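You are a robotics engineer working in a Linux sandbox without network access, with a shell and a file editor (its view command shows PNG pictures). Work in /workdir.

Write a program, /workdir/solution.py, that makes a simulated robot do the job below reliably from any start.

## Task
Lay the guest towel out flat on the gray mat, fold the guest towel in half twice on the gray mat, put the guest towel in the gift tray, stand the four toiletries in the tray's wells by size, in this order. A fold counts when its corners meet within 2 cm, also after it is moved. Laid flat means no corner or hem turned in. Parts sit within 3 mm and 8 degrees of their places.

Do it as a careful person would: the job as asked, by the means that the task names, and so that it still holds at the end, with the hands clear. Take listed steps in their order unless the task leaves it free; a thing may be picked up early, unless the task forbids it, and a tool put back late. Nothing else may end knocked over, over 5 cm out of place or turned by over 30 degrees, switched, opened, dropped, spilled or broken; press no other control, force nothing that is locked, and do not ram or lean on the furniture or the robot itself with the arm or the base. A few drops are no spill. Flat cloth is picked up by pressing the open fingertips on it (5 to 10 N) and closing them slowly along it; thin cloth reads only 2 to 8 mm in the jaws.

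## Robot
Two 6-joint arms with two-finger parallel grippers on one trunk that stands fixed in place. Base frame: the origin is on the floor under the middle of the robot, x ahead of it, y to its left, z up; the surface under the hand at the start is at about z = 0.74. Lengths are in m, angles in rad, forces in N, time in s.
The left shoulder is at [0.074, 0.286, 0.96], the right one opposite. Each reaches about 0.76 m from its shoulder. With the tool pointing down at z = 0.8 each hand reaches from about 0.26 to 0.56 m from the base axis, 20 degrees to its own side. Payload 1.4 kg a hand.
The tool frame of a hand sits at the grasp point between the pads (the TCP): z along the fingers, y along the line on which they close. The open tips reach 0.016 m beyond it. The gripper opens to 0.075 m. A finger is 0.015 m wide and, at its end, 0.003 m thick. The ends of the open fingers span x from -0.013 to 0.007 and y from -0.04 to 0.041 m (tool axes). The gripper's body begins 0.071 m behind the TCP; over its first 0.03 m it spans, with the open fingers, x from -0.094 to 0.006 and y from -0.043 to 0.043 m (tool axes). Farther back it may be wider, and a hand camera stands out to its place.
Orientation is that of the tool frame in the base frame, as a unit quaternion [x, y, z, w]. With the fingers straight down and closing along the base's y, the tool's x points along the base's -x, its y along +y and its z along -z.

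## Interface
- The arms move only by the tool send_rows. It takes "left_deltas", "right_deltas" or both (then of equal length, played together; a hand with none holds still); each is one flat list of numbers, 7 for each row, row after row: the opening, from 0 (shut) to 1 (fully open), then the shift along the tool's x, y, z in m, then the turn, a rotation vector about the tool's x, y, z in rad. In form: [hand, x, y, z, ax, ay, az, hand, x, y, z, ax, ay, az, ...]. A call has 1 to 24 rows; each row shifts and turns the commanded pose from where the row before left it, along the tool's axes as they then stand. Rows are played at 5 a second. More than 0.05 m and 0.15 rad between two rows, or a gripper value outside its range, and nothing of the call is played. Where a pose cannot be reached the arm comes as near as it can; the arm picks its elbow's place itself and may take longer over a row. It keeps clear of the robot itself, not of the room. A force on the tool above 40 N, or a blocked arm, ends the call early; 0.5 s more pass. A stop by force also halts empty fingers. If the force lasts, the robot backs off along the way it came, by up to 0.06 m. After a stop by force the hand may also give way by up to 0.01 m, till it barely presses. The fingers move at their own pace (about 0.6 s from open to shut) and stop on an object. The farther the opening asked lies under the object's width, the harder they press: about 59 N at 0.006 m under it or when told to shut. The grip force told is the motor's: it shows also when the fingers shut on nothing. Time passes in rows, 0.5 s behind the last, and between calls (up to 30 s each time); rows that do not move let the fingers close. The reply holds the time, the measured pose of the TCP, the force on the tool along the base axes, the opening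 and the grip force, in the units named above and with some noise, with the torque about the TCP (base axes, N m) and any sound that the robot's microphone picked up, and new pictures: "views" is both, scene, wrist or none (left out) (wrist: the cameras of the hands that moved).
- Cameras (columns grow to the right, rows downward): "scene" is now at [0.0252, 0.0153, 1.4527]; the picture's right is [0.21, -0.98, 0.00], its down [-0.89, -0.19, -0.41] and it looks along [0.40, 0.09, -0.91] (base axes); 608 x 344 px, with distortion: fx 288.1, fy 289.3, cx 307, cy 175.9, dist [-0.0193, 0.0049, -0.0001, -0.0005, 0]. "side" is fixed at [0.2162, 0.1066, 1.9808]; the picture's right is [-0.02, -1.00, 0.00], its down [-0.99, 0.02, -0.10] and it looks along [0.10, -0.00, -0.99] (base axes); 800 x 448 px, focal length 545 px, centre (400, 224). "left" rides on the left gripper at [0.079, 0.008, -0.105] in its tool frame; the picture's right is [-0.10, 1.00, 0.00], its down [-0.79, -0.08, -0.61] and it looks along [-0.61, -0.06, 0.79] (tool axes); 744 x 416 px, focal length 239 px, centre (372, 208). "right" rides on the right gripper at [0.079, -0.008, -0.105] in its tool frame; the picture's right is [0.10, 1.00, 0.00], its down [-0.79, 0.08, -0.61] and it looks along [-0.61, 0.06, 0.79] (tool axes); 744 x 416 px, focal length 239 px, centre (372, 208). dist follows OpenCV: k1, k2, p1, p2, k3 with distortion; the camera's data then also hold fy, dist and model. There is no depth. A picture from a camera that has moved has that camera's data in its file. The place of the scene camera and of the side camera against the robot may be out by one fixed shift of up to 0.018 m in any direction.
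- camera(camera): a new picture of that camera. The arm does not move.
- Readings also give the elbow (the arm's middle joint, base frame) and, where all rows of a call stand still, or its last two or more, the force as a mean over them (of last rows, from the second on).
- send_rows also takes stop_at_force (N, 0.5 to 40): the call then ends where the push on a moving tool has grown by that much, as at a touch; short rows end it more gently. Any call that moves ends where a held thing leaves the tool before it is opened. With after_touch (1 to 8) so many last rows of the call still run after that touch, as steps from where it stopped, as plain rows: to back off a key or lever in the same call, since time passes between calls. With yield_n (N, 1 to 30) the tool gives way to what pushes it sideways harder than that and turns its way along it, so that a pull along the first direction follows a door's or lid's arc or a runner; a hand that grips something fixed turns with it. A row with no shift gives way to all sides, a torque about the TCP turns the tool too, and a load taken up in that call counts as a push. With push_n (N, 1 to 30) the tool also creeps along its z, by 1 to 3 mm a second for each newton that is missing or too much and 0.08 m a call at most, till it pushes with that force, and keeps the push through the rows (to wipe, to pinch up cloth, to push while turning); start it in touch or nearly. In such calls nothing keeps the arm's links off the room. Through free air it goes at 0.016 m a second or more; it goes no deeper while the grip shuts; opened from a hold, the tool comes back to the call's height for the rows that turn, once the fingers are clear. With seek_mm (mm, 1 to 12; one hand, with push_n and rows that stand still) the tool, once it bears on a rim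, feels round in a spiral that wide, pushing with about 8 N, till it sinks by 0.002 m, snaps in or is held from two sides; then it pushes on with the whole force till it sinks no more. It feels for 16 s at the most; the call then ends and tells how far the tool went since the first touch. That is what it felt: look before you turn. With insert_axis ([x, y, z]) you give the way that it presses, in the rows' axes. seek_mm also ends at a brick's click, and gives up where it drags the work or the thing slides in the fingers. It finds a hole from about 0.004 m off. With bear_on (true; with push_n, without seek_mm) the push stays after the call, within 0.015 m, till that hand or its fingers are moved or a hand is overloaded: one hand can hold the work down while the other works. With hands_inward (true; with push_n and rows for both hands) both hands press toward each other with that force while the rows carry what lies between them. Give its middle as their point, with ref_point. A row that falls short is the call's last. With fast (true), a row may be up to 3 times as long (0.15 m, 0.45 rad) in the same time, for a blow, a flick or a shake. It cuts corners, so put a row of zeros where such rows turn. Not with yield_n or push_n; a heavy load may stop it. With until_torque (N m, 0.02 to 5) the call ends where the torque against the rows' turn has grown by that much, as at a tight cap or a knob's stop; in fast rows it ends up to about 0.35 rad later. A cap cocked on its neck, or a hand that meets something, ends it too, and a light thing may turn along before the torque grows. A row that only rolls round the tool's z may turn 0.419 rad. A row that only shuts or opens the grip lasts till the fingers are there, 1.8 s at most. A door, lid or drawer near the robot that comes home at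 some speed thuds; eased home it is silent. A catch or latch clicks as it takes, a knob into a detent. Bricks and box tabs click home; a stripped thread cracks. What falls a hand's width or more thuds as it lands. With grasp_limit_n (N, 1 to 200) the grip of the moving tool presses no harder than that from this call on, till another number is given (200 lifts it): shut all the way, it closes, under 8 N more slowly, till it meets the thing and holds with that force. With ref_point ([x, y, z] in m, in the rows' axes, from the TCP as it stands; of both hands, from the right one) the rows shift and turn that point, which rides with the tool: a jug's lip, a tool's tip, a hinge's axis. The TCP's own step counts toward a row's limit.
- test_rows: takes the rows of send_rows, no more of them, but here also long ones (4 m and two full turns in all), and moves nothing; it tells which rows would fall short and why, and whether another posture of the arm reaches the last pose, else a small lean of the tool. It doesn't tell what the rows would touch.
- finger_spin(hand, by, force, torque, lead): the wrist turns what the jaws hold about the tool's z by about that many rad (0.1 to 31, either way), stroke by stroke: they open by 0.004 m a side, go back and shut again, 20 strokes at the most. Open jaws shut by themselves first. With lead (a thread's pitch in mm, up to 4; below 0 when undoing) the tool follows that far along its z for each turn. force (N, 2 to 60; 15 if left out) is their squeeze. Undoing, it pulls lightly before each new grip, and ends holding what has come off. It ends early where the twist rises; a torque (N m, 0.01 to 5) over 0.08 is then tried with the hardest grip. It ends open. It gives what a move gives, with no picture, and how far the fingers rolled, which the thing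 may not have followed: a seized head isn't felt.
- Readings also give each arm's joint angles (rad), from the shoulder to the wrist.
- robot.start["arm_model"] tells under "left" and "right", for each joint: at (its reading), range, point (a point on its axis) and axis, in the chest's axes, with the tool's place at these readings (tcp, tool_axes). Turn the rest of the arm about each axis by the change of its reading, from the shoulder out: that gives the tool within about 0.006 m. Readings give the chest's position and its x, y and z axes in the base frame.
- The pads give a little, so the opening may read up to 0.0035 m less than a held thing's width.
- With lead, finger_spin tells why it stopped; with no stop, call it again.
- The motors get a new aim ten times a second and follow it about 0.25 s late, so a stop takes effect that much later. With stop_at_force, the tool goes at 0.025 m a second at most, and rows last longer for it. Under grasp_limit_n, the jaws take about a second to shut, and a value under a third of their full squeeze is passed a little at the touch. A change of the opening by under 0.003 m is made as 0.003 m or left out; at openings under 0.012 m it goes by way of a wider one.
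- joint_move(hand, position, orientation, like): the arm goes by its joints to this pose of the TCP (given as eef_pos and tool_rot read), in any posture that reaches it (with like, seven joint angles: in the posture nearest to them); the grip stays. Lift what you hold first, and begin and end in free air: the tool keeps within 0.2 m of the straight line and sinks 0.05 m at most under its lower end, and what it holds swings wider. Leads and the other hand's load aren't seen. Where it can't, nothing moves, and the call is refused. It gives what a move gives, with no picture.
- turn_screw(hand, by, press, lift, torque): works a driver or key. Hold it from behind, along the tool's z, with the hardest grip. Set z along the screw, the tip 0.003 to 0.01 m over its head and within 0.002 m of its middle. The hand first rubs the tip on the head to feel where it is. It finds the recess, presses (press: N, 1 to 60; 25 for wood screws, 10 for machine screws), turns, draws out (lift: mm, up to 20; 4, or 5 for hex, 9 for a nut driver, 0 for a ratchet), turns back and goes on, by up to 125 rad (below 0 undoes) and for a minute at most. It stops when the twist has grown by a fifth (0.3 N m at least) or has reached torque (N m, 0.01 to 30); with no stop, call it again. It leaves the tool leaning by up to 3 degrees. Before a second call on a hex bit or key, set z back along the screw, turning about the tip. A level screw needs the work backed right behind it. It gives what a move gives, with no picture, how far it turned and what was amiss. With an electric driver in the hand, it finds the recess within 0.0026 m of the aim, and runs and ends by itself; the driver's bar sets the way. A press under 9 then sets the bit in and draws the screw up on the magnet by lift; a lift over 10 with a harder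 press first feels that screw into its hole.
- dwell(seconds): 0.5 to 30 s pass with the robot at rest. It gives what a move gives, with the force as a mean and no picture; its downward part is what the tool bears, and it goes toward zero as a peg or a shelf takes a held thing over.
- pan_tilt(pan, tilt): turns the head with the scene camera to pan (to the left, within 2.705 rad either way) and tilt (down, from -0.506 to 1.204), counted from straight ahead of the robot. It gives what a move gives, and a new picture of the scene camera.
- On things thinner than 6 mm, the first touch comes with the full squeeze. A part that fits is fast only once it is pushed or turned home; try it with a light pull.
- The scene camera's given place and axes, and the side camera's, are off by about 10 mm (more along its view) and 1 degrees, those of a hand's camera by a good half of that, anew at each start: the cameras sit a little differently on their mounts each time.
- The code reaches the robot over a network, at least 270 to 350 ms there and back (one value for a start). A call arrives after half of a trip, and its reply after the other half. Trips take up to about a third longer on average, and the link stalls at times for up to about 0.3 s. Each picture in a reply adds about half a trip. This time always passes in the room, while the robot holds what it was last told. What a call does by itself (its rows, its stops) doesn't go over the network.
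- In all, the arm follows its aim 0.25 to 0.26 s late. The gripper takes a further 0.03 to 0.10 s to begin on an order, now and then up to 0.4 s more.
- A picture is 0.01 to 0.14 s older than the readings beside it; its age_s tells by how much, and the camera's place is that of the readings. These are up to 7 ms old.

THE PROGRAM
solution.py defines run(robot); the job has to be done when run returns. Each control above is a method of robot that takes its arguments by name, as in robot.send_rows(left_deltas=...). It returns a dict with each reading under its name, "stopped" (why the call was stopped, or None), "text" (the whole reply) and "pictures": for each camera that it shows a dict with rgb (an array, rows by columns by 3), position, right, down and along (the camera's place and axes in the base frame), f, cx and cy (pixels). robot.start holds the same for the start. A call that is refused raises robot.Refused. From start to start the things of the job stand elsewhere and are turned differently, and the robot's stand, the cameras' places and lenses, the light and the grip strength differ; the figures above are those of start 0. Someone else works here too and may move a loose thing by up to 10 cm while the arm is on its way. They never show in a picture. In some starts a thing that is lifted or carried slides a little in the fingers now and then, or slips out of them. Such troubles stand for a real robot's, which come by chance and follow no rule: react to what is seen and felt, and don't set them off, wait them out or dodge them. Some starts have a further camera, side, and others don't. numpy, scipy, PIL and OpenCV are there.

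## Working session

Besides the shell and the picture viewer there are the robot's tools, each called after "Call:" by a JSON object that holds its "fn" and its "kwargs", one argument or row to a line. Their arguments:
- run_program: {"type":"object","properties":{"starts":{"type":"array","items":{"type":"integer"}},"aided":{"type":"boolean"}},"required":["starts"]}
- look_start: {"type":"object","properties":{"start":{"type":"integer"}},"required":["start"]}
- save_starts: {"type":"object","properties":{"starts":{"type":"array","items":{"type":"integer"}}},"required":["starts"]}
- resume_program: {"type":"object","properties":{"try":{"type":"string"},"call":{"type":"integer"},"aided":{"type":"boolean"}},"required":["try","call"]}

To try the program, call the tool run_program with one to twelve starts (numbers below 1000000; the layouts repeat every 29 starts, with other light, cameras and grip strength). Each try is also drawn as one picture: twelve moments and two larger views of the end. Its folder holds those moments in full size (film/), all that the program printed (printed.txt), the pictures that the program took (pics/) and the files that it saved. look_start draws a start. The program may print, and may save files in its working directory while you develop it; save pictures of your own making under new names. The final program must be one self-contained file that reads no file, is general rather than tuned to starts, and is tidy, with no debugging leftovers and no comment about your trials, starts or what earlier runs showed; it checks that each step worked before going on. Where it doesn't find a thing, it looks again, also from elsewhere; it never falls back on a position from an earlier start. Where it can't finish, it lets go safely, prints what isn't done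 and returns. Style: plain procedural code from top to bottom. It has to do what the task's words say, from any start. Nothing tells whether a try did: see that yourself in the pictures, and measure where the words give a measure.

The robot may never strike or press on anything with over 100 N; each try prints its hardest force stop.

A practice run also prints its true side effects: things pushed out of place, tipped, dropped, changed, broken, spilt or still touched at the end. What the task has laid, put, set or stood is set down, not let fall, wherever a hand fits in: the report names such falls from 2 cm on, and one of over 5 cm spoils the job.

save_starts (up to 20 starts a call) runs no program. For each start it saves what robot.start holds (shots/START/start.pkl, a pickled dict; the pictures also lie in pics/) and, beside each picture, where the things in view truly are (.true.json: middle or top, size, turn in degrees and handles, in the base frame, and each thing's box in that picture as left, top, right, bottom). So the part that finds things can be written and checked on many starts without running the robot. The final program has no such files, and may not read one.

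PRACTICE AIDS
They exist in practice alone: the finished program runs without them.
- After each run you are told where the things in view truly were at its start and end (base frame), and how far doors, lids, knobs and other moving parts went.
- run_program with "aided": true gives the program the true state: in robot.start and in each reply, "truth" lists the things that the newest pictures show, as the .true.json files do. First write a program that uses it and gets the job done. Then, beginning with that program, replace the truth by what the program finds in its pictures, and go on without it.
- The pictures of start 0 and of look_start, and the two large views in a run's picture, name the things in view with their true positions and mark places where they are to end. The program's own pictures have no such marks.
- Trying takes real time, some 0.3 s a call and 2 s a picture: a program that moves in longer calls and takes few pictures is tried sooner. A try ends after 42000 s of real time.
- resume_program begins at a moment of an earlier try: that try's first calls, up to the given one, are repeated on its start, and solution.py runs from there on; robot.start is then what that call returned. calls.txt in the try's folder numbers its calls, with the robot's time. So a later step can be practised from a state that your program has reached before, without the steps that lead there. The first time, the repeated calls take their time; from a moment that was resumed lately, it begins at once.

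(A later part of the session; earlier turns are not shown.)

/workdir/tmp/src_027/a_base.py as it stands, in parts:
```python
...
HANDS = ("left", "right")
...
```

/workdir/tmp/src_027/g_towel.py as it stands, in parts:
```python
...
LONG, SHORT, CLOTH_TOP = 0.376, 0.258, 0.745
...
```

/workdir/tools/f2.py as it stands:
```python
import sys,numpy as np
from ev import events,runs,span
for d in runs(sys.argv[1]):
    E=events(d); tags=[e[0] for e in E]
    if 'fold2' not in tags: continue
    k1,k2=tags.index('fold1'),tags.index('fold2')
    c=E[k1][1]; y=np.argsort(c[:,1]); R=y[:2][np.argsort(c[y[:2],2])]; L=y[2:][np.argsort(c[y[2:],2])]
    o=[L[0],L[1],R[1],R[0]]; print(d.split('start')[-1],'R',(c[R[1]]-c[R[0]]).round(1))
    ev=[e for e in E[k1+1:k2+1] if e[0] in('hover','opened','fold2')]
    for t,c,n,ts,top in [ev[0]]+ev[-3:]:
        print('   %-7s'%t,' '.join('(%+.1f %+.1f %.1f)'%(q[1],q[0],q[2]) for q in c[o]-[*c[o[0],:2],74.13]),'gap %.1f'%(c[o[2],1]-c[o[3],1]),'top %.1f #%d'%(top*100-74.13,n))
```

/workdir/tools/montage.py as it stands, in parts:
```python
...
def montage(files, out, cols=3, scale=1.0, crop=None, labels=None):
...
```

```bash
cd /workdir/tools; python3 f2.py 027 | cut -c1-130; grep -h -B3 FLAT ../runs/027_*/log.txt | grep 'look TOWEL' | sed 's/.*open/open/' 
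```

```text
1392 R [-1.  -0.9  0.1]
   hover   (+0.0 +0.0 0.2) (-1.2 +0.6 0.9) (-7.3 -1.4 7.3) (-7.9 +0.5 6.4) gap 0.6 top 8.9 #138
   hover   (+0.0 +0.0 0.2) (-1.2 +0.6 0.9) (-5.4 -1.3 5.7) (-5.5 +0.4 4.8) gap 0.1 top 8.2 #143
   opened  (+0.0 +0.0 0.2) (-1.1 +0.5 1.0) (+0.0 -1.5 4.0) (-3.5 +0.3 1.8) gap 3.5 top 5.0 #144
   fold2   (+0.0 +0.0 0.2) (-1.2 +0.5 0.8) (+1.8 -1.5 1.9) (-2.8 +0.4 1.9) gap 4.6 top 5.0 #147
1433 R [ 0.  -0.2  0.7]
   hover   (+0.0 +0.0 0.2) (-0.4 +1.0 1.6) (-12.7 +6.3 5.8) (-13.0 +5.9 5.3) gap 0.3 top 9.8 #109
   hover   (+0.0 +0.0 0.2) (-0.4 +1.1 1.6) (-5.5 +2.9 4.4) (-6.0 +2.2 3.6) gap 0.5 top 7.1 #114
   opened  (+0.0 +0.0 0.2) (-0.4 +1.1 1.6) (-1.0 +0.3 5.6) (-3.1 +1.2 4.5) gap 2.1 top 5.6 #115
   fold2   (+0.0 +0.0 0.2) (-0.2 +1.1 1.1) (+2.4 -1.1 1.8) (-0.7 +0.4 2.1) gap 3.1 top 5.6 #118
1482 R [0.  0.1 0.9]
   hover   (+0.0 +0.0 0.2) (-0.6 +0.3 1.5) (-8.9 +0.3 6.1) (-9.6 +0.2 4.8) gap 0.7 top 7.3 #95
   hover   (+0.0 +0.0 0.2) (-0.3 +0.3 1.6) (-6.6 +0.2 4.9) (-6.6 +0.0 3.4) gap 0.0 top 6.3 #99
   opened  (+0.0 +0.0 0.2) (-0.3 +0.2 1.8) (-0.6 -1.1 4.3) (-6.5 -1.2 2.1) gap 5.9 top 4.9 #100
   fold2   (+0.0 +0.0 0.2) (-0.2 +0.3 1.5) (+1.0 -1.0 1.6) (-1.2 -0.7 2.7) gap 2.2 top 4.0 #103
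1529 R [0.3 0.5 0.9]
   hover   (+0.0 +0.0 0.3) (-0.1 +0.2 1.0) (-6.7 -0.3 7.2) (-7.4 -1.4 5.2) gap 0.7 top 8.1 #99
   hover   (+0.0 +0.0 0.3) (-0.1 +0.3 1.0) (-4.9 +0.4 6.1) (-4.8 -0.6 3.9) gap -0.1 top 6.3 #102
   opened  (+0.0 +0.0 0.3) (-0.1 +0.3 0.9) (+0.1 -0.5 1.5) (-4.4 -1.0 1.9) gap 4.5 top 5.2 #103
   fold2   (+0.0 +0.0 0.2) (-0.2 +0.3 0.8) (+0.0 +0.6 1.5) (-2.7 +1.0 2.7) gap 2.7 top 4.9 #106
1559 R [ 0.  -0.3  0.6]
   hover   (+0.0 +0.0 0.2) (-0.6 +0.0 1.7) (-7.5 +0.3 6.6) (-8.3 +0.8 6.2) gap 0.8 top 7.6 #81
   hover   (+0.0 +0.0 0.2) (-0.6 +0.0 1.7) (-5.2 -0.1 5.3) (-6.0 +0.3 4.5) gap 0.8 top 6.0 #84
   opened  (+0.0 +0.0 0.2) (-0.6 -0.1 1.8) (-3.6 -0.6 4.5) (-4.6 -0.5 3.8) gap 1.0 top 4.8 #85
   fold2   (+0.0 +0.0 0.2) (-0.4 +0.2 1.1) (+0.3 -0.6 1.3) (-3.0 +0.9 2.6) gap 3.3 top 5.7 #88
1581 R [-1.6 -0.6  1.1]
   hover   (+0.0 +0.0 0.3) (-0.9 -0.8 1.4) (-7.8 -1.2 5.8) (-8.5 -0.2 5.7) gap 0.7 top 7.2 #109
   hover   (+0.0 +0.0 0.2) (-0.8 -0.8 1.1) (-5.4 -3.2 4.3) (-6.2 -2.3 4.2) gap 0.8 top 5.8 #114
   opened  (+0.0 +0.0 0.3) (-0.8 -0.8 1.2) (-6.1 -3.6 3.3) (-6.1 -3.2 2.2) gap 0.0 top 4.5 #115
   fold2   (+0.0 +0.0 0.3) (-0.7 -0.7 1.1) (+2.1 -3.1 1.4) (-1.6 -0.9 3.0) gap 3.7 top 5.1 #118
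1596 R [ 1.1 -0.3  0.9]
   hover   (+0.0 +0.0 0.2) (-0.8 +0.9 1.6) (-7.8 +0.7 6.4) (-8.1 -0.7 5.5) gap 0.3 top 7.8 #105
   hover   (+0.0 +0.0 0.2) (-0.7 +0.9 1.6) (-4.2 +0.7 5.0) (-4.1 -0.7 4.2) gap -0.1 top 6.5 #110
   opened  (+0.0 +0.0 0.2) (-0.8 +0.9 1.6) (-3.3 +0.7 5.6) (-3.8 -2.2 3.9) gap 0.5 top 5.7 #111
   fold2   (+0.0 +0.0 0.2) (-0.5 +1.1 0.8) (+3.2 -0.7 0.4) (-0.2 -0.1 2.4) gap 3.4 top 5.5 #114
1633 R [-1.3  0.   1.1]
   hover   (+0.0 +0.0 0.3) (-0.4 -0.6 1.5) (-7.5 -1.8 6.4) (-8.7 -0.7 5.3) gap 1.2 top 7.3 #139
   hover   (+0.0 +0.0 0.3) (-0.5 -0.5 1.5) (-6.9 -1.5 5.2) (-7.5 -0.5 3.6) gap 0.6 top 6.3 #144
   opened  (+0.0 +0.0 0.3) (-0.4 -0.6 1.5) (-0.6 -2.3 3.5) (-6.8 -2.1 2.1) gap 6.2 top 4.8 #145
   fold2   (+0.0 +0.0 0.3) (-0.4 -0.6 1.6) (+0.9 -2.4 1.7) (-1.3 -0.7 2.4) gap 2.2 top 4.1 #148
1663 R [-0.5 -0.5  0.6]
   hover   (+0.0 +0.0 0.2) (-0.7 +0.9 1.5) (-8.7 +1.0 6.1) (-8.9 +1.9 5.2) gap 0.2 top 7.4 #102
   hover   (+0.0 +0.0 0.2) (-0.7 +0.9 1.5) (-5.3 +0.6 4.9) (-5.4 +1.3 3.7) gap 0.1 top 6.9 #106
   opened  (+0.0 +0.0 0.2) (-0.7 +0.9 1.5) (-6.3 +0.2 1.9) (-5.0 +0.6 2.7) gap -1.3 top 6.4 #107
   fold2   (+0.0 +0.0 0.2) (-0.6 +1.0 1.3) (+1.9 -0.3 1.9) (-2.0 +0.8 2.4) gap 3.9 top 5.0 #110
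1695 R [0.2 0.2 0.6]
   hover   (+0.0 +0.0 0.2) (-0.5 +0.2 1.6) (-8.0 +0.4 5.9) (-8.1 +0.1 5.6) gap 0.1 top 7.1 #102
   hover   (+0.0 +0.0 0.2) (-0.5 +0.2 1.6) (-4.2 -0.2 4.6) (-4.3 -0.4 4.3) gap 0.1 top 6.1 #106
   opened  (+0.0 +0.0 0.2) (-0.5 +0.1 1.6) (-1.9 +0.2 3.5) (-1.8 -2.4 2.6) gap -0.1 top 5.7 #107
   fold2   (+0.0 +0.0 0.2) (-0.4 +0.3 1.0) (+3.0 -0.6 2.1) (-0.8 -2.2 2.1) gap 3.8 top 5.1 #110
1728 R [-0.6 -0.4  0.5]
   hover   (+0.0 +0.0 0.2) (-0.8 -0.3 0.9) (-8.0 -1.6 6.2) (-8.7 -1.4 6.3) gap 0.7 top 8.2 #141
   hover   (+0.0 +0.0 0.2) (-0.8 -0.3 0.9) (-4.2 -1.4 4.7) (-5.1 -1.3 4.5) gap 0.9 top 6.7 #145
   opened  (+0.0 +0.0 0.2) (-0.9 -0.4 1.0) (-4.2 -1.5 2.8) (-4.9 -1.9 1.8) gap 0.7 top 6.0 #146
   fold2   (+0.0 +0.0 0.2) (-0.8 -0.2 0.8) (+3.0 -1.3 1.4) (-2.0 -0.5 3.5) gap 5.0 top 6.1 #149
open 0.99 top 0.752 edges [0.244 0.365 0.253 0.373] diag [0.442 0.448]
open 1.0 top 0.751 edges [0.25  0.368 0.253 0.376] diag [0.45  0.449]
open 1.0 top 0.749 edges [0.255 0.37  0.25  0.376] diag [0.454 0.448]
open 0.99 top 0.75 edges [0.254 0.361 0.253 0.378] diag [0.452 0.444]
open 1.0 top 0.751 edges [0.256 0.367 0.246 0.376] diag [0.45  0.446]
open 1.0 top 0.749 edges [0.256 0.372 0.251 0.375] diag [0.456 0.447]
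open 0.99 top 0.75 edges [0.252 0.367 0.249 0.377] diag [0.452 0.445]
open 1.0 top 0.752 edges [0.249 0.373 0.253 0.377] diag [0.455 0.447]
open 1.0 top 0.748 edges [0.259 0.367 0.253 0.377] diag [0.456 0.447]
open 0.99 top 0.748 edges [0.256 0.369 0.249 0.375] diag [0.455 0.444]
open 1.0 top 0.751 edges [0.255 0.367 0.25  0.374] diag [0.453 0.444]
```

```bash
cd /workdir; cat tools/montage.py | head -20; ls runs/027_start1482/pics | sed -n '112,140p' | tr '\n' ' '; python3 - <<'E'
import cv2,numpy as np,glob
P='/workdir/runs/027_start1482/pics/'
ims=[]
for n in (121,122,123,125,126,127):
    f=glob.glob(P+f'{n}_*.png')[0]; im=cv2.imread(f)
    im=im[60:400,150:600] if im.shape[1]==744 else cv2.resize(im,(450,340))
    ims.append(cv2.resize(im,(600,453)))
cv2.imwrite('/workdir/tmp/m.png',np.vstack([np.hstack(ims[:3]),np.hstack(ims[3:])]))
E
```

```text
import sys, numpy as np
from PIL import Image, ImageDraw
def montage(files, out, cols=3, scale=1.0, crop=None, labels=None):
    ims=[]
    for i,f in enumerate(files):
        im=Image.open(f).convert('RGB') if isinstance(f,str) else Image.fromarray(f)
        if crop: im=im.crop(crop)
        if scale!=1: im=im.resize((int(im.width*scale),int(im.height*scale)),Image.LANCZOS)
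        d=ImageDraw.Draw(im)
        lab=labels[i] if labels else (f if isinstance(f,str) else str(i))
        d.text((3,3),str(lab)[-40:],fill=(255,255,0))
        ims.append(im)
    w=max(i.width for i in ims); h=max(i.height for i in ims)
    rows=(len(ims)+cols-1)//cols
    M=Image.new('RGB',(w*cols,h*rows))
    for k,im in enumerate(ims): M.paste(im,((k%cols)*w,(k//cols)*h))
    M.save(out)
if __name__=='__main__':
    montage(sys.argv[4:],sys.argv[1],int(sys.argv[2]),float(sys.argv[3]))
132_left.png 133_left.json 133_left.png 134_left.json 134_left.png 135_left.json 135_left.png 142_scene.json 142_scene.png 143_left.json 143_left.png 147_left.json 147_left.png 151_left.json 151_left.png 151_scene.json 151_scene.png 154_left.json 154_left.png 157_scene.json 157_scene.png 158_left.json 158_left.png 159_left.json 159_left.png 160_left.json 160_left.png 161_left.json 161_left.png Traceback (most recent call last):
  File "<stdin>", line 5, in <module>
IndexError: list index out of range
```

View /workdir/tmp/m.png

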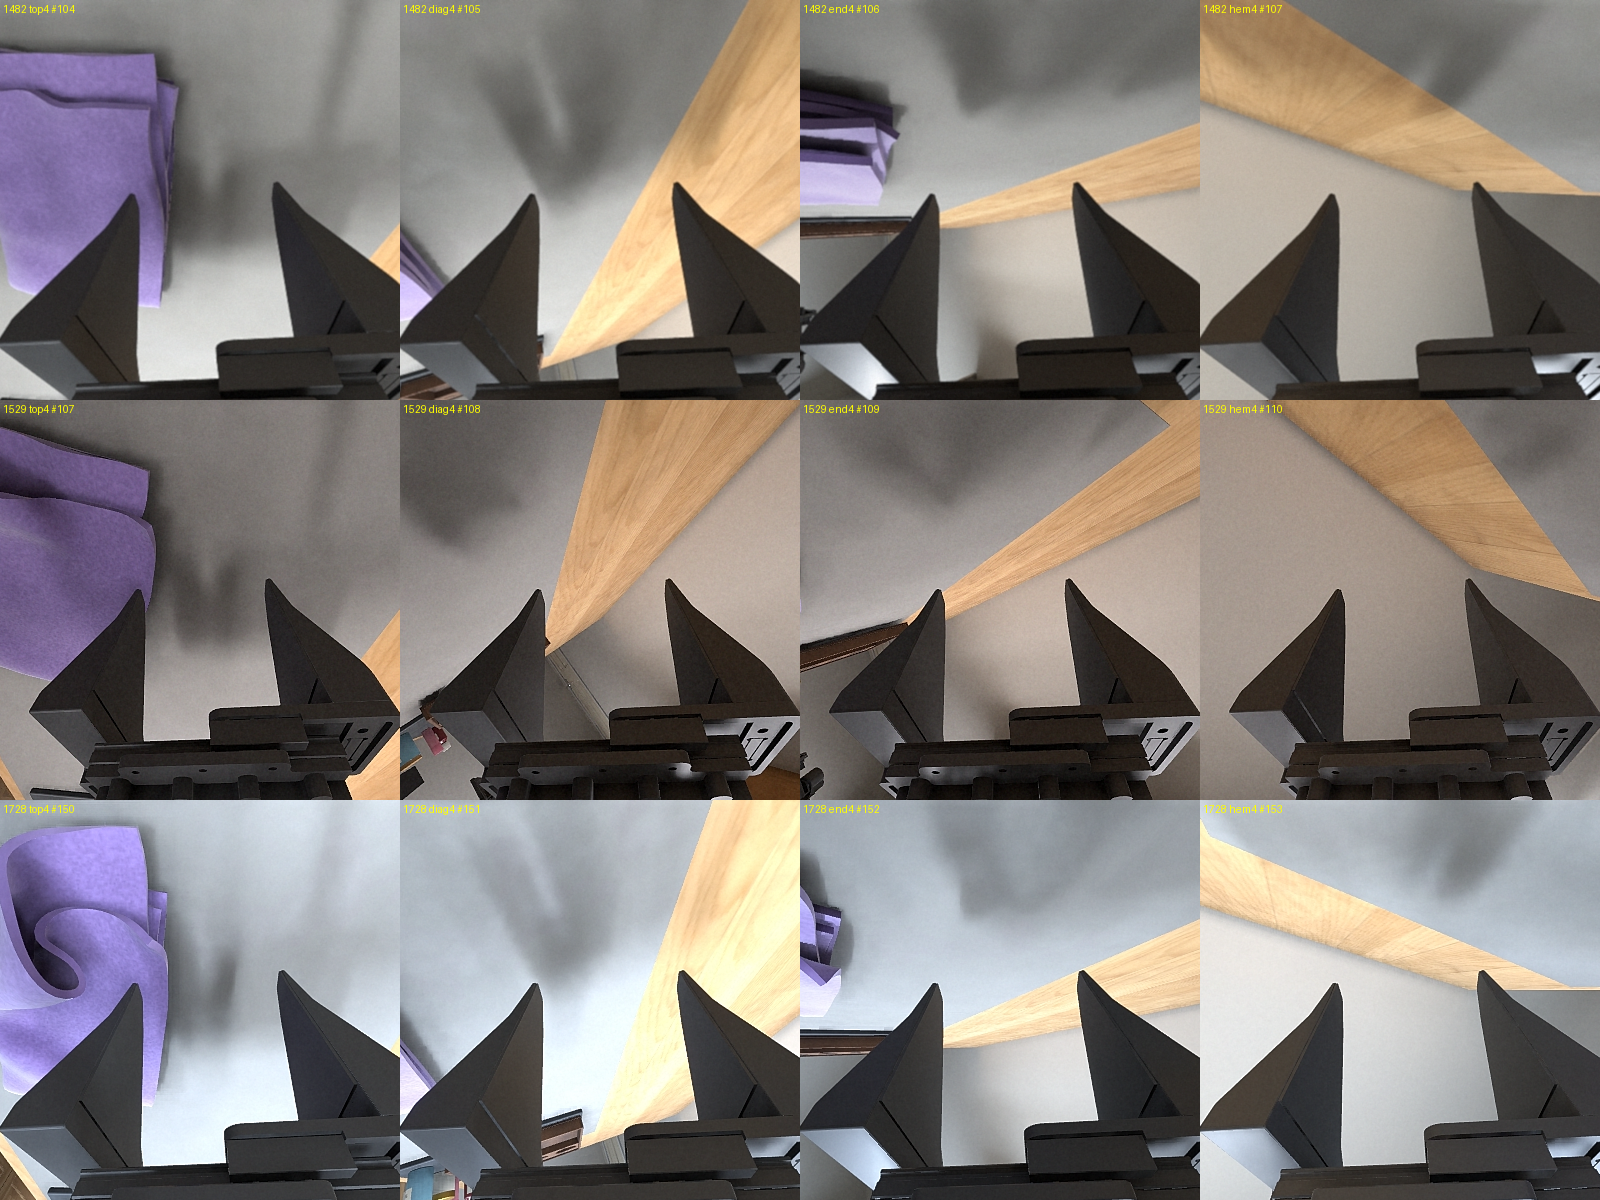

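```bash
cd /workdir; python3 - <<'E'
import cv2,numpy as np,glob,sys
sys.path.insert(0,'tools')
from montage import montage
P='/workdir/runs/027_start1482/pics/'
fs=sorted(f for f in glob.glob(P+'*_left.png') if 120<int(f.split('/')[-1][:3])<=135)
print([f[-12:] for f in fs])
montage(fs[:9],'tmp/m.png',3,0.8)
E
```

```text
['121_left.png', '122_left.png', '123_left.png', '125_left.png', '126_left.png', '128_left.png', '132_left.png', '133_left.png', '134_left.png', '135_left.png']
```

View /workdir/tmp/m.png

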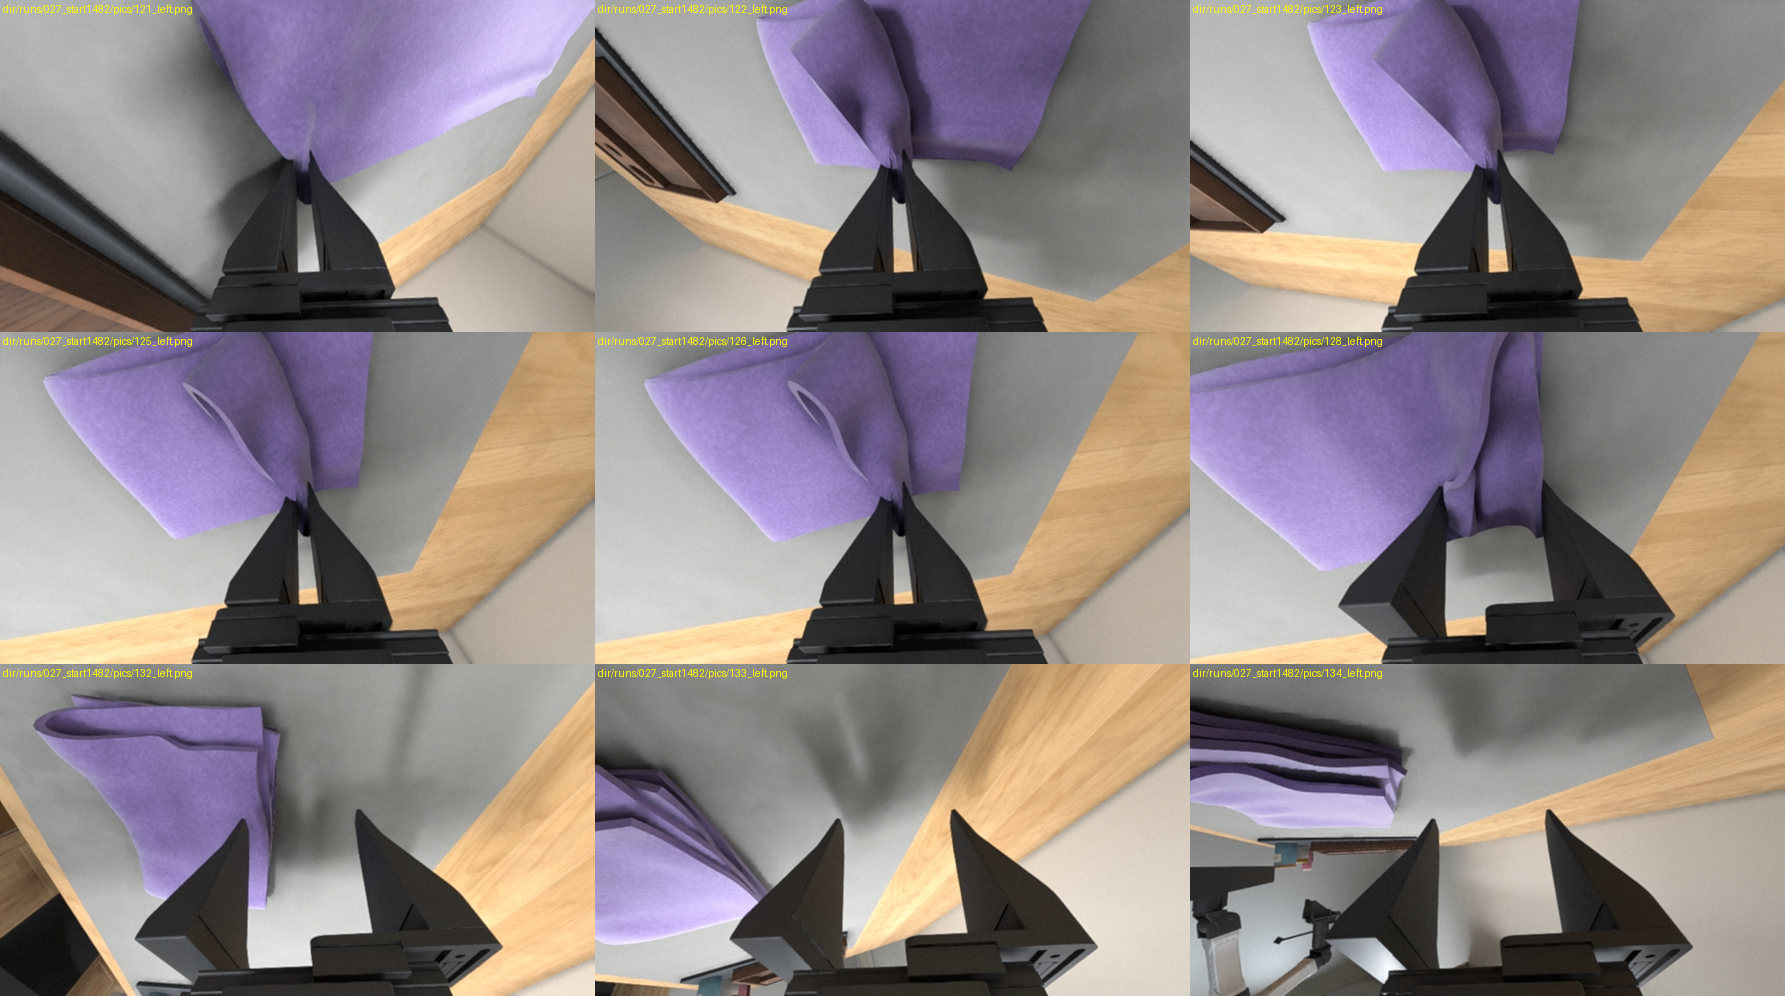

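```bash
mkdir -p /workdir/sim; cd /workdir
cat > sim/jit.py <<'E'
# tiny tracing compiler to x86-64 AVX2: F = 4 doubles (vector, or broadcast scalar), I = int64
import numpy as np,ctypes,mmap,struct
from contextlib import contextmanager
_raw=np.zeros(6_000_000+8); _o=(-_raw.ctypes.data%64)//8; MEM=_raw[_o:_o+6_000_000]; IMEM=MEM.view(np.int64)
top=[0]; code=bytearray(); regs={}; lru=list(range(16)); funcs={}; consts={}
def alloc(n):
    o=top[0]; top[0]+=(n+3)//4*4; assert top[0]<=len(MEM); return o
def d32(v): return struct.pack('<i',v)
def vex(op,r,v,rm,mm=1,W=0,imm=None,L=1):
    isreg=rm[0]=='r'; B=rm[1]>>3 if isreg else 0
    code.extend([0xC4,((~(r>>3)&1)<<7)|0x40|((~B&1)<<5)|mm,(W<<7)|((~v&15)<<3)|(L<<2)|1,op])
    if isreg: code.append(0xC0|((r&7)<<3)|(rm[1]&7))
    elif rm[0]=='m': code.append(0x87|((r&7)<<3)); code.extend(d32(rm[1]*8))
    else: code.extend([0x84|((r&7)<<3),0x07]); code.extend(d32(rm[1]*8))
    if imm is not None: code.append(imm)
def touch(r): lru.remove(r); lru.append(r); return r
def fresh():
    r=touch(lru[0])
    for k in [k for k,v in regs.items() if v==r]: del regs[k]
    return r
def f(a):
    if isinstance(a,F): return a
    key=tuple(np.atleast_1d(a).astype(float))
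    if key not in consts: consts[key]=F(); MEM[consts[key].o:consts[key].o+4]=key[0] if len(key)==1 else [*key,0]
    return consts[key]
def inreg(a):
    if a.o not in regs: r=fresh(); vex(0x10,r,0,('m',a.o)); regs[a.o]=r
    return touch(regs[a.o])
def opnd(a): return ('r',touch(regs[a.o])) if a.o in regs else ('m',a.o)
def out(r): z=F(); vex(0x11,r,0,('m',z.o)); regs[z.o]=r; return z
def bin_(op,a,b,**k):
    a,b=f(a),f(b); ra=inreg(a); rb=opnd(b); r=fresh(); vex(op,r,ra,rb,**k); return out(r)
def un(op,a,**k): rb=opnd(a); r=fresh(); vex(op,r,0,rb,**k); return out(r)
class F:
    __array_priority__=99
    def __init__(s): s.o=alloc(4)
    __add__=lambda a,b:bin_(0x58,a,b); __radd__=__add__; __mul__=lambda a,b:bin_(0x59,a,b); __rmul__=__mul__
    __sub__=lambda a,b:bin_(0x5C,a,b); __rsub__=lambda a,b:bin_(0x5C,b,a); __truediv__=lambda a,b:bin_(0x5E,a,b); __rtruediv__=lambda a,b:bin_(0x5E,b,a)
    __neg__=lambda a:0.0-a; __lt__=lambda a,b:('f',f(b),a); __gt__=lambda a,b:('f',a,f(b))
    def set(s,b): r=inreg(f(b)); vex(0x11,r,0,('m',s.o)); regs[s.o]=r; return s
    def lane(s,k): return perm(s,k*0x55)
    def put(s,v): MEM[s.o:s.o+4]=v
def perm(a,i): return un(0x01,a,mm=3,W=1,imm=i)
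def sqrt(a): return un(0x51,a)
def fmin(a,b): return bin_(0x5D,a,b)
def fmax(a,b): return bin_(0x5F,a,b)
def dot(a,b): m=a*b; h=bin_(0x7C,m,m); return h+perm(h,0x4E)
def cross(a,b): return perm(a*perm(b,0xC9)-perm(a,0xC9)*b,0xC9)
def iop(op,o): code.extend([0x48,*op,0x87]); code.extend(d32(o*8))
def rax(a):
    if isinstance(a,I): iop([0x8B],a.o)
    else: code.extend(b'\x48\xC7\xC0'+d32(a))
def i_(a):
    if isinstance(a,I): return a
    z=I(); IMEM[z.o]=a; return z
def iout(): z=I(); iop([0x89],z.o); return z
class I:
    def __init__(s): s.o=alloc(1)
    def __add__(a,b): b=i_(b); rax(a); iop([0x03],b.o); return iout()
    def __mul__(a,b): b=i_(b); rax(a); iop([0x0F,0xAF],b.o); return iout()
    __lt__=lambda a,b:('i',a,i_(b),0x8D); __gt__=lambda a,b:('i',a,i_(b),0x8E)
    def eq(a,b): return ('i',a,i_(b),0x85)
    def ne(a,b): return ('i',a,i_(b),0x84)
    def set(s,b): rax(b); iop([0x89],s.o); return s
    def put(s,v): IMEM[s.o]=v
    def get(s): return int(IMEM[s.o])
def index(k,w): rax(k); code.extend(b'\x48\x69\xC0'+d32(w))
class FA:
    def __init__(s,n,w=1): s.w=w; s.o=alloc(4*n*w); s.a=MEM[s.o:s.o+4*n*w].reshape((n,w,4) if w>1 else (n,4))
    def __getitem__(s,k):
        k,j=k if isinstance(k,tuple) else (k,0); index(k,32*s.w); r=fresh(); vex(0x10,r,0,('x',s.o+4*j)); return out(r)
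    def __setitem__(s,k,v):
        k,j=k if isinstance(k,tuple) else (k,0); r=inreg(f(v)); index(k,32*s.w); vex(0x11,r,0,('x',s.o+4*j))
class IA:
    def __init__(s,n,w=1): s.w=w; s.o=alloc(n*w); s.a=IMEM[s.o:s.o+n*w].reshape((n,w) if w>1 else (n,))
    def __getitem__(s,k):
        k,j=k if isinstance(k,tuple) else (k,0); index(k,8*s.w); code.extend(b'\x48\x8B\x84\x07'+d32((s.o+j)*8)); return iout()
    def __setitem__(s,k,v):
        k,j=k if isinstance(k,tuple) else (k,0); rax(v); code.extend(b'\x48\x89\xC1'); index(k,8*s.w); code.extend(b'\x48\x89\x8C\x07'+d32((s.o+j)*8))
def jump_unless(c):
    if c[0]=='f': ra=inreg(c[1]); vex(0x2E,ra,0,opnd(c[2]),L=0); cc=0x86
    else: rax(c[1]); iop([0x3B],c[2].o); cc=c[3]
    code.extend([0x0F,cc,0,0,0,0]); return len(code)
def land(p): code[p-4:p]=d32(len(code)-p); regs.clear()
@contextmanager
def If(*cs):
    ps=[jump_unless(c) for c in cs]; yield
    for p in ps: land(p)
@contextmanager
def For(n,start=0):
    n=i_(n); k=I().set(start); regs.clear(); head=len(code); p=jump_unless(k<n); yield k
    code.extend(b'\x48\xFF\x87'+d32(k.o*8)); code.append(0xE9); code.extend(d32(head-len(code)-4)); land(p)
@contextmanager
def Func(name): funcs[name]=len(code); regs.clear(); yield; code.extend(b'\xC5\xF8\x77\xC3')
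def build():
    m=mmap.mmap(-1,len(code),prot=7); m.write(code); base=ctypes.addressof(ctypes.c_char.from_buffer(m)); build.keep=m; p=MEM.ctypes.data
    return {n:(lambda g:lambda:g(p))(ctypes.CFUNCTYPE(None,ctypes.c_void_p)(base+o)) for n,o in funcs.items()}
E
cat > sim/cloth.py <<'E'
# own cloth model: rigid triangle mesh, quadratic bending, thick frictional contact, kinematic fingers. mat top z=0
import numpy as np,cv2
from scipy.spatial.transform import Rotation
from jit import *
import jit
NU,NV=17,12; LONG,SHORT=0.376,0.258; N=NU*NV; NB=9; NP=N+8*NB; DT=0.0005; SUB=8; DET=5; TICK=DT*SUB*DET
def grid(flip):
    i=np.arange(N).reshape(NU,NV); i=i[::-1] if flip else i; a,b,c,d=i[:-1,:-1].ravel(),i[1:,:-1].ravel(),i[1:,1:].ravel(),i[:-1,1:].ravel()
    return np.vstack([np.c_[a,b,c],np.c_[a,c,d]])
BT=np.array([[0,1,3],[0,3,2],[4,6,7],[4,7,5],[0,4,5],[0,5,1],[2,3,7],[2,7,6],[0,2,6],[0,6,4],[1,5,7],[1,7,3]])
BE=np.array([[0,1],[1,3],[3,2],[2,0],[4,5],[5,7],[7,6],[6,4],[0,4],[1,5],[2,6],[3,7]])
NT0,NE0=2*(NU-1)*(NV-1),3*(NU-1)*(NV-1)+NU+NV-2; NT,NE=NT0+12*NB,NE0+12*NB; NH=NE0-2*(NU+NV-2); MAXC=40000
X,XP,VEL,IM,ACC,GA=(FA(NP) for _ in range(6)); BODY,OWN=IA(NP),IA(NP); T=IA(NT,3); E=IA(NE,2); EL=FA(NE0); H=IA(NH,4); HW=FA(NH,4)
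TB,EB=FA(NT,2),FA(NE,2); PT,EE=IA(MAXC,2),IA(MAXC,2); npt,nee,nc,stamp=I(),I(),I(),I(); CI=IA(MAXC//4,6); CF=FA(MAXC//4,14)
RES=FA(NP*NT+NE*NE); STAMP=IA(NP*NT+NE*NE); BP=FA(NB+1,3); FORCE=FA(NB+1)
p_damp,p_ea,p_mu,p_r,p_reach,p_ed=(F() for _ in range(6)); nvp,ntp,nep=I(),I(),I()
def gap2(lo,hi,lo2,hi2): g=fmax(fmax(lo-hi2,lo2-hi),0.0); return dot(g,g)
def add(k,ids,ws,d,n,dist,b):
    with If(dist<BP[b,0]+0.002,nc<MAXC//4-1):
        W=None
        for j in range(4):
            CI[nc,j]=ids[j]; CF[nc,j]=ws[j]; q=IM[ids[j]]*ws[j]; CF[nc,4+j]=q; W=q*ws[j] if W is None else W+q*ws[j]
        CI[nc,4]=k; CI[nc,5]=b; CF[nc,8]=n; CF[nc,9]=d; CF[nc,10]=W; CF[nc,11]=1.0/(W+BP[b,2]); CF[nc,12]=BP[b,0]; CF[nc,13]=BP[b,1]
        with If(STAMP[k].eq(stamp)): CF[nc,9]=d-RES[k]
        nc.set(nc+1)
def sep(c,ids,xs): return xs[0]*CF[c,0]+xs[1]*CF[c,1]+(xs[2]*CF[c,2]+xs[3]*CF[c,3])
with Func('tick'):
    with For(ntp) as t: a,b,c=(X[T[t,j]] for j in range(3)); TB[t,0]=fmin(fmin(a,b),c); TB[t,1]=fmax(fmax(a,b),c)
    with For(nep) as t: a,b=X[E[t,0]],X[E[t,1]]; EB[t,0]=fmin(a,b); EB[t,1]=fmax(a,b)
    npt.set(0); nee.set(0)
    with For(nvp) as v:
        x=X[v]; m=I().set(ntp)
        with If(v>N-1): m.set(NT0)
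        with For(m) as t:
            with If(gap2(x,x,TB[t,0],TB[t,1])<p_reach):
                with If(T[t,0].ne(v),T[t,1].ne(v),T[t,2].ne(v),npt<MAXC): PT[npt,0]=v; PT[npt,1]=t; npt.set(npt+1)
    with For(NE0) as a:
        lo,hi,a0,a1=EB[a,0],EB[a,1],E[a,0],E[a,1]
        with For(nep,a+1) as b:
            with If(gap2(lo,hi,EB[b,0],EB[b,1])<p_reach):
                b0,b1=E[b,0],E[b,1]
                with If(a0.ne(b0),a0.ne(b1),a1.ne(b0),a1.ne(b1),nee<MAXC): EE[nee,0]=a; EE[nee,1]=b; nee.set(nee+1)
    with For(DET):
        stamp.set(stamp+1)
        with For(nc) as c:
            ids=[CI[c,j] for j in range(4)]; k=CI[c,4]; RES[k]=sep(c,ids,[X[i] for i in ids])-CF[c,9]; STAMP[k]=stamp
        nc.set(0)
        with For(npt) as k:
            v,t=PT[k,0],PT[k,1]; ids=[v]+[T[t,j] for j in range(3)]; a=X[ids[1]]; u,w,q=X[ids[2]]-a,X[ids[3]]-a,X[v]-a
            n=cross(u,w); inv=1.0/dot(n,n); s=dot(cross(q,w),n)*inv; r=dot(cross(u,q),n)*inv
            with If(s>0.0,r>0.0,s+r<1.0):
                d=q-u*s-w*r; dist=sqrt(dot(d,d))+1e-12; add(v*NT+t,ids,[f(1.0),s+r-1.0,-s,-r],d,d/dist,dist,BODY[v]+BODY[ids[1]])
        with For(nee) as k:
            a,b=EE[k,0],EE[k,1]; ids=[E[a,0],E[a,1],E[b,0],E[b,1]]; p,q=X[ids[0]],X[ids[2]]; u,w,r=X[ids[1]]-p,X[ids[3]]-q,p-q
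            A,B,C,D,G=dot(u,u),dot(u,w),dot(u,r),dot(w,w),dot(w,r); cl=lambda z:fmin(fmax(z,0.0),1.0)
            s=cl((B*G-C*D)/(A*D-B*B+1e-16)); t=cl((B*s+G)/D); s=cl((B*t-C)/A); d=r+u*s-w*t; dd=dot(d,d)
            with If(dd<0.0001):
                ok=I().set(1)
                for z,e,i0,i1 in ((s,a,ids[0],ids[1]),(t,b,ids[2],ids[3])):
                    with If(z<1e-9,OWN[i0].ne(e),i0<N): ok.set(0)
                    with If(z>1-1e-9,OWN[i1].ne(e),i1<N): ok.set(0)
                with If(ok.eq(1)): dist=sqrt(dd)+1e-12; add(a*NE+b+NP*NT,ids,[1.0-s,s,t-1.0,-t],d,d/dist,dist,BODY[ids[2]])
        with For(N) as v: ACC[v]=f([0,0,-9.81*DT])
        with For(NH) as h:
            ids=[H[h,j] for j in range(4)]; ws=[HW[h,j] for j in range(4)]; q=[(X[i]+VEL[i]*(SUB*DT))*w for i,w in zip(ids,ws)]; q=q[0]+q[1]+(q[2]+q[3])
            for i,w in zip(ids,ws): ACC[i]=ACC[i]-q*w
        with For(SUB):
            with For(N) as v: x=X[v]; XP[v]=x; X[v]=x+(VEL[v]+ACC[v])*p_damp
            with For(nvp,N) as v: X[v]=X[v]+VEL[v]
            with For(NE0) as e:
                a,b=E[e,0],E[e,1]; xa,xb=X[a],X[b]; d=xb-xa; l=sqrt(dot(d,d)); d=d*(((l-EL[e])+dot(d-(XP[b]-XP[a]),d)*p_ed)*p_ea/l); X[a]=xa+d; X[b]=xb-d
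            with For(nc) as c:
                ids=[CI[c,j] for j in range(4)]; xs=[X[i] for i in ids]; d=sep(c,ids,xs); n=CF[c,8]; pen=CF[c,12]-dot(d,n); anchor=CF[c,9]; CF[c,9]=d
                with If(pen>0.0):
                    lam=pen*CF[c,11]; W=CF[c,10]; t=d-anchor; t=t-n*dot(t,n); tl=sqrt(dot(t,t))+1e-15; lt=fmin(tl*CF[c,11],lam*CF[c,13]); t=t/tl
                    corr=n*lam-t*lt; CF[c,9]=d-t*(lt/CF[c,11])
                    for j in range(4): X[ids[j]]=xs[j]+corr*CF[c,4+j]
                    b=CI[c,5]
                    with If(b>0):
                        with If(ids[0]<N): FORCE[b]=FORCE[b]-corr
                        with If(ids[0]>N-1): FORCE[b]=FORCE[b]+corr
            with For(N) as v:
                x=X[v]; pen=p_r-x.lane(2); anchor=GA[v]; GA[v]=x
                with If(pen>0.0):
                    t=(x-anchor)*f([1,1,0]); tl=sqrt(dot(t,t))+1e-15; x.set(x+f([0,0,1])*pen-t*(fmin(tl,pen*p_mu)/tl)); X[v]=x; GA[v]=x
                VEL[v]=(x-XP[v])*(1/DT)
K=build()
MASS=0.03/N; P={}
def rest(): u,v=np.meshgrid(np.linspace(-LONG/2,LONG/2,NU),np.linspace(0,SHORT,NV),indexing='ij'); return np.c_[v.ravel(),u.ravel(),np.full(N,0.002)]
def setup(flip=0,ell=0.015,h=0.0055,mu=0.6,mat=0.5,pad=1.5,damp=4.0,stretch=300.0,soft=150.0):
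    P.update(locals()); tri=grid(flip); R=rest(); ed={}
    for t in tri:
        for j in range(3): ed.setdefault(tuple(sorted((t[j],t[(j+1)%3]))),[]).append(t[(j+2)%3])
    es=list(ed); es=[es[k] for k in np.random.RandomState(0).permutation(len(es))]
    T.a[:]=np.vstack([tri]+[BT+N+8*b for b in range(NB)]); E.a[:]=np.vstack([es]+[BE+N+8*b for b in range(NB)])
    EL.a[:]=np.linalg.norm(R[E.a[:NE0,0]]-R[E.a[:NE0,1]],axis=1)[:,None]
    for k,(a,b) in enumerate(es): OWN.a[a]=OWN.a[b]=k
    D=0.03/(LONG*SHORT)*9.81*ell**3; k=0
    def cot(o,a,b): u,v=R[a]-R[o],R[b]-R[o]; return u@v/np.linalg.norm(np.cross(u,v))
    for (a,b),o in ed.items():
        if len(o)==2:
            c,d=o; c1,c2,c3,c4=cot(a,b,c),cot(a,b,d),cot(b,a,c),cot(b,a,d); area=LONG*SHORT/NT0*2
            H.a[k]=a,b,c,d; HW.a[k]=(np.array([c3+c4,c1+c2,-c1-c3,-c2-c4])*np.sqrt(D/area*DT/MASS))[:,None]; k+=1
    IM.a[:]=0; IM.a[:N]=1; BODY.a[:]=np.r_[np.zeros(N,int),np.repeat(np.arange(1,NB+1),8)]
    al=lambda k:MASS/DT**2/k
    BP.a[0]=np.array([h,mu,al(soft)])[:,None]; BP.a[1:5]=np.array([0.0025,pad,al(500)])[:,None]; BP.a[5:]=np.array([0.002,mat,al(500)])[:,None]
    p_damp.put(DT*(1-damp*DT)); p_ea.put(1/(2+al(stretch))); p_mu.put(mat); p_r.put(0.002); p_reach.put((h+0.005)**2); p_ed.put(10.0); bodies(4)
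def bodies(n): nvp.put(N+8*n); ntp.put(NT0+12*n); nep.put(NE0+12*n)
def axes(a): return Rotation.from_euler('ZXY',np.asarray(a,float)*[1,1,-1]+[0,0,np.pi]).as_matrix()
FIN=np.array([[x,y,z] for z,xs,t in ((0,(-0.007,0.007),0.003),(-0.076,(-0.05,0.013),0.02)) for x in xs for y in (0,t)])
class Hand:
    def __init__(s,k): s.k=k; s.q=np.array([0.1,0.6-1.2*k,0.4,0,0,0,0.075]); s.w=0.075; s.off=0.0; s.F=np.zeros(3); s.sq=0.0; s.R=axes(s.q[3:6]); s.last=s.q[3:6].copy()
    def points(s):
        if (s.last!=s.q[3:6]).any(): s.last=s.q[3:6].copy(); s.R=axes(s.last)
        a=FIN+[0,s.w/2,0]; return s.q[:3]+[0,0,s.off]+np.vstack([a,a*[1,-1,1]])@s.R.T
    def tip(s): return s.q[:3]+[0,0,s.off]
HL,HR=Hand(0),Hand(1); HANDS=[HL,HR]; film=[]; clock=[0]
def cloth(): return X.a[:N,:3]
def load(x=None):
    X.a[:]=0; VEL.a[:]=0; X.a[:N,:3]=rest() if x is None else x; GA.a[:]=X.a; nc.put(0); film.clear(); clock[0]=0
    for k,h in enumerate(HANDS): h.__init__(k); X.a[N+16*k:N+16*k+16,:3]=h.points()
def put(h,tip,ang,jaw):
    h.q=np.r_[tip,ang,jaw].astype(float); h.w=jaw; h.off=0.0; X.a[N+16*h.k:N+16*h.k+16,:3]=h.points()
def tick():
    for h in HANDS:
        o=N+16*h.k; low=-X.a[o:o+16,2].min(); h.F=h.F+[0,0,3000*max(low,0)]
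        h.off+=np.clip((h.F[2]-400*h.off)/4000,-0.001,0.001)
        h.w=max(h.w+np.clip(max(h.q[6]-h.w,(h.sq-2.5)/4000 if h.sq>0.3 else -1),-0.0025 if h.w>0.02 else -0.0008,0.0025),0.0005)
        VEL.a[o:o+16,:3]=(h.points()-X.a[o:o+16,:3])/(SUB*DET)
    FORCE.a[:]=0; K['tick'](); clock[0]+=TICK
    for h in HANDS:
        a,b=FORCE.a[1+2*h.k:3+2*h.k,:3]*(MASS/DT**2/(SUB*DET)); h.F=a+b; h.sq=min(a@h.R[:,1],-b@h.R[:,1])
def go(goals,secs=None,speed=0.12):
    g={h:(h.q.copy(),np.r_[t,a,h.q[6] if j is None else j]) for h,(t,a,j) in goals.items()}
    secs=secs or max([0.1]+[max(np.linalg.norm(b[:3]-a[:3])/speed,np.abs(b[3:6]-a[3:6]).max()/0.9) for a,b in g.values()]); n=max(int(secs/TICK),1)
    for k in range(1,n+1):
        for h,(a,b) in g.items(): h.q=a+(b-a)*k/n
        tick()
def wait(secs): go({},secs)
def press(hs,force=1.5):
    for _ in range(150):
        todo=[h for h in hs if h.F[2]<force*0.9]
        if not todo: break
        for h in todo: h.q[2]-=0.0005 if h.F[2]<0.2 else 0.0002
        tick()
def snap(tag=''): film.append((tag,X.a[:nvp.get(),:3].copy()))
def corners(): return cloth()[[0,NV-1,N-1,N-NV]].copy()
def draw(x,az,el,size=320,scale=1200,c=None):
    r=np.array([np.sin(az),-np.cos(az),0]); fw=np.array([np.cos(az)*np.cos(el),np.sin(az)*np.cos(el),-np.sin(el)]); dn=np.cross(fw,r)
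    c=(x[:N].max(0)+x[:N].min(0))/2 if c is None else c; q=(x-c)@np.array([r,dn,fw]).T; hh=int(size*(0.45+0.45*np.sin(el))); uv=q[:,:2]*scale+[size/2,hh/2]; im=np.full((hh,size,3),200,np.uint8)
    tr=T.a[:NT0+12*((len(x)-N)//8)]; n=np.cross(x[tr[:,1]]-x[tr[:,0]],x[tr[:,2]]-x[tr[:,0]]); n/=np.linalg.norm(n,axis=1)[:,None]+1e-12; sh=0.55+0.45*np.abs(n@[0.3,0.3,0.9]); front=n@fw>0
    ZB=np.full((hh,size),9.0); yy,xx=np.mgrid[:hh,:size]
    for k,t in enumerate(tr):
        p=uv[t]; x0,y0=np.maximum(p.min(0).astype(int),0); x1,y1=np.minimum(p.max(0).astype(int)+2,[size,hh])
        M=np.c_[p,np.ones(3)]
        if x1<=x0 or y1<=y0 or abs(np.linalg.det(M))<1e-3: continue
        B=np.stack([xx[y0:y1,x0:x1],yy[y0:y1,x0:x1],np.ones((y1-y0,x1-x0))],-1)@np.linalg.inv(M); z=B@q[t,2]; m=(B.min(-1)>=0)&(z<ZB[y0:y1,x0:x1]); ZB[y0:y1,x0:x1][m]=z[m]
        im[y0:y1,x0:x1][m]=np.array((70,70,70) if k>=NT0 else (220,130,160) if front[k] else (150,190,120))*sh[k]
    i=np.arange(N).reshape(NU,NV)
    for line,col in ((i[:,0],(0,0,255)),(i[:,-1],(255,0,0)),(i[0],(0,0,0)),(i[-1],(0,0,0))):
        for a,b in zip(line[:-1],line[1:]):
            for s in np.linspace(0,1,40):
                u,v=(uv[a]+(uv[b]-uv[a])*s).astype(int)
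                if 0<=u<size and 0<=v<hh and q[a,2]+(q[b,2]-q[a,2])*s<ZB[v,u]+0.003: im[v,u]=col
    return im
def sheet(name,frames=None,views=((np.pi,0.05),(0,1.57)),cols=5,scale=1200):
    ims=[]
    for tag,x in frames or film:
        im=np.vstack([draw(x,*v,scale=scale) for v in views]); cv2.putText(im,tag,(3,12),0,0.42,(0,0,0)); im[:,-1]=0; im[-1]=0; ims.append(im)
    cols=min(cols,len(ims)); ims+=[ims[0]*0]*(-len(ims)%cols); cv2.imwrite(name,np.vstack([np.hstack(ims[k:k+cols]) for k in range(0,len(ims),cols)]))
E
cd sim; cat > t0.py <<'E'
from cloth import *
import time
setup(); x=rest(); up=x[:,0]<SHORT/2; x[up,0]=SHORT-x[up,0]; x[up,2]=0.002+0.0235*np.exp(-((x[up,0]-0.1407)/0.05)**2)*0.7+0.007
for ell in (0.008,0.012,0.016,0.02):
    setup(ell=ell); load(x); t=time.time(); wait(2); print(ell,time.time()-t,nc.get(),npt.get(),nee.get(),(corners()*100).round(1).tolist(),cloth()[:,2].max(),np.abs(VEL.a[:N]).max()); print((cloth()[8*NV:9*NV][:,[0,2]]*100).round(1).T)
E
python3 t0.py
```

```text
0.008 0.36757326126098633 939 1568 4488 [[25.7, -18.8, 0.7], [25.8, -18.8, 0.2], [25.8, 18.8, 0.2], [25.7, 18.8, 0.7]] 0.024486426419899412 0.00016970934587148823
[[25.7 23.4 21.  18.7 16.4 14.7 14.1 16.4 18.8 21.1 23.5 25.8]
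 [ 0.7  0.7  0.7  0.7  0.7  2.4  0.2  0.2  0.2  0.2  0.2  0.2]]
0.012 0.34901881217956543 942 1568 4488 [[25.7, -18.8, 0.7], [25.8, -18.8, 0.2], [25.8, 18.8, 0.2], [25.7, 18.8, 0.7]] 0.02448082302247218 1.0118520517993224e-06
[[25.7 23.4 21.1 18.7 16.4 14.7 14.1 16.4 18.8 21.1 23.5 25.8]
 [ 0.7  0.7  0.7  0.7  0.7  2.4  0.2  0.2  0.2  0.2  0.2  0.2]]
0.016 0.33780527114868164 935 1568 4488 [[25.7, -18.8, 0.7], [25.8, -18.8, 0.2], [25.8, 18.8, 0.2], [25.7, 18.8, 0.7]] 0.024460676288897518 0.00010478372849086204
[[25.8 23.4 21.1 18.7 16.4 14.7 14.1 16.4 18.8 21.1 23.5 25.8]
 [ 0.7  0.7  0.7  0.7  0.7  2.4  0.2  0.2  0.2  0.2  0.2  0.2]]
0.02 0.29895615577697754 743 1388 4068 [[25.7, -18.8, 0.7], [25.8, -18.8, 0.2], [25.8, 18.8, 0.2], [25.8, 18.8, 0.7]] 0.025177890829770705 7.748096936960325e-05
[[25.8 23.4 21.1 18.7 16.4 14.4 14.1 16.4 18.8 21.1 23.5 25.8]
 [ 0.7  0.7  0.7  0.7  1.3  2.5  0.2  0.2  0.2  0.2  0.2  0.2]]
```

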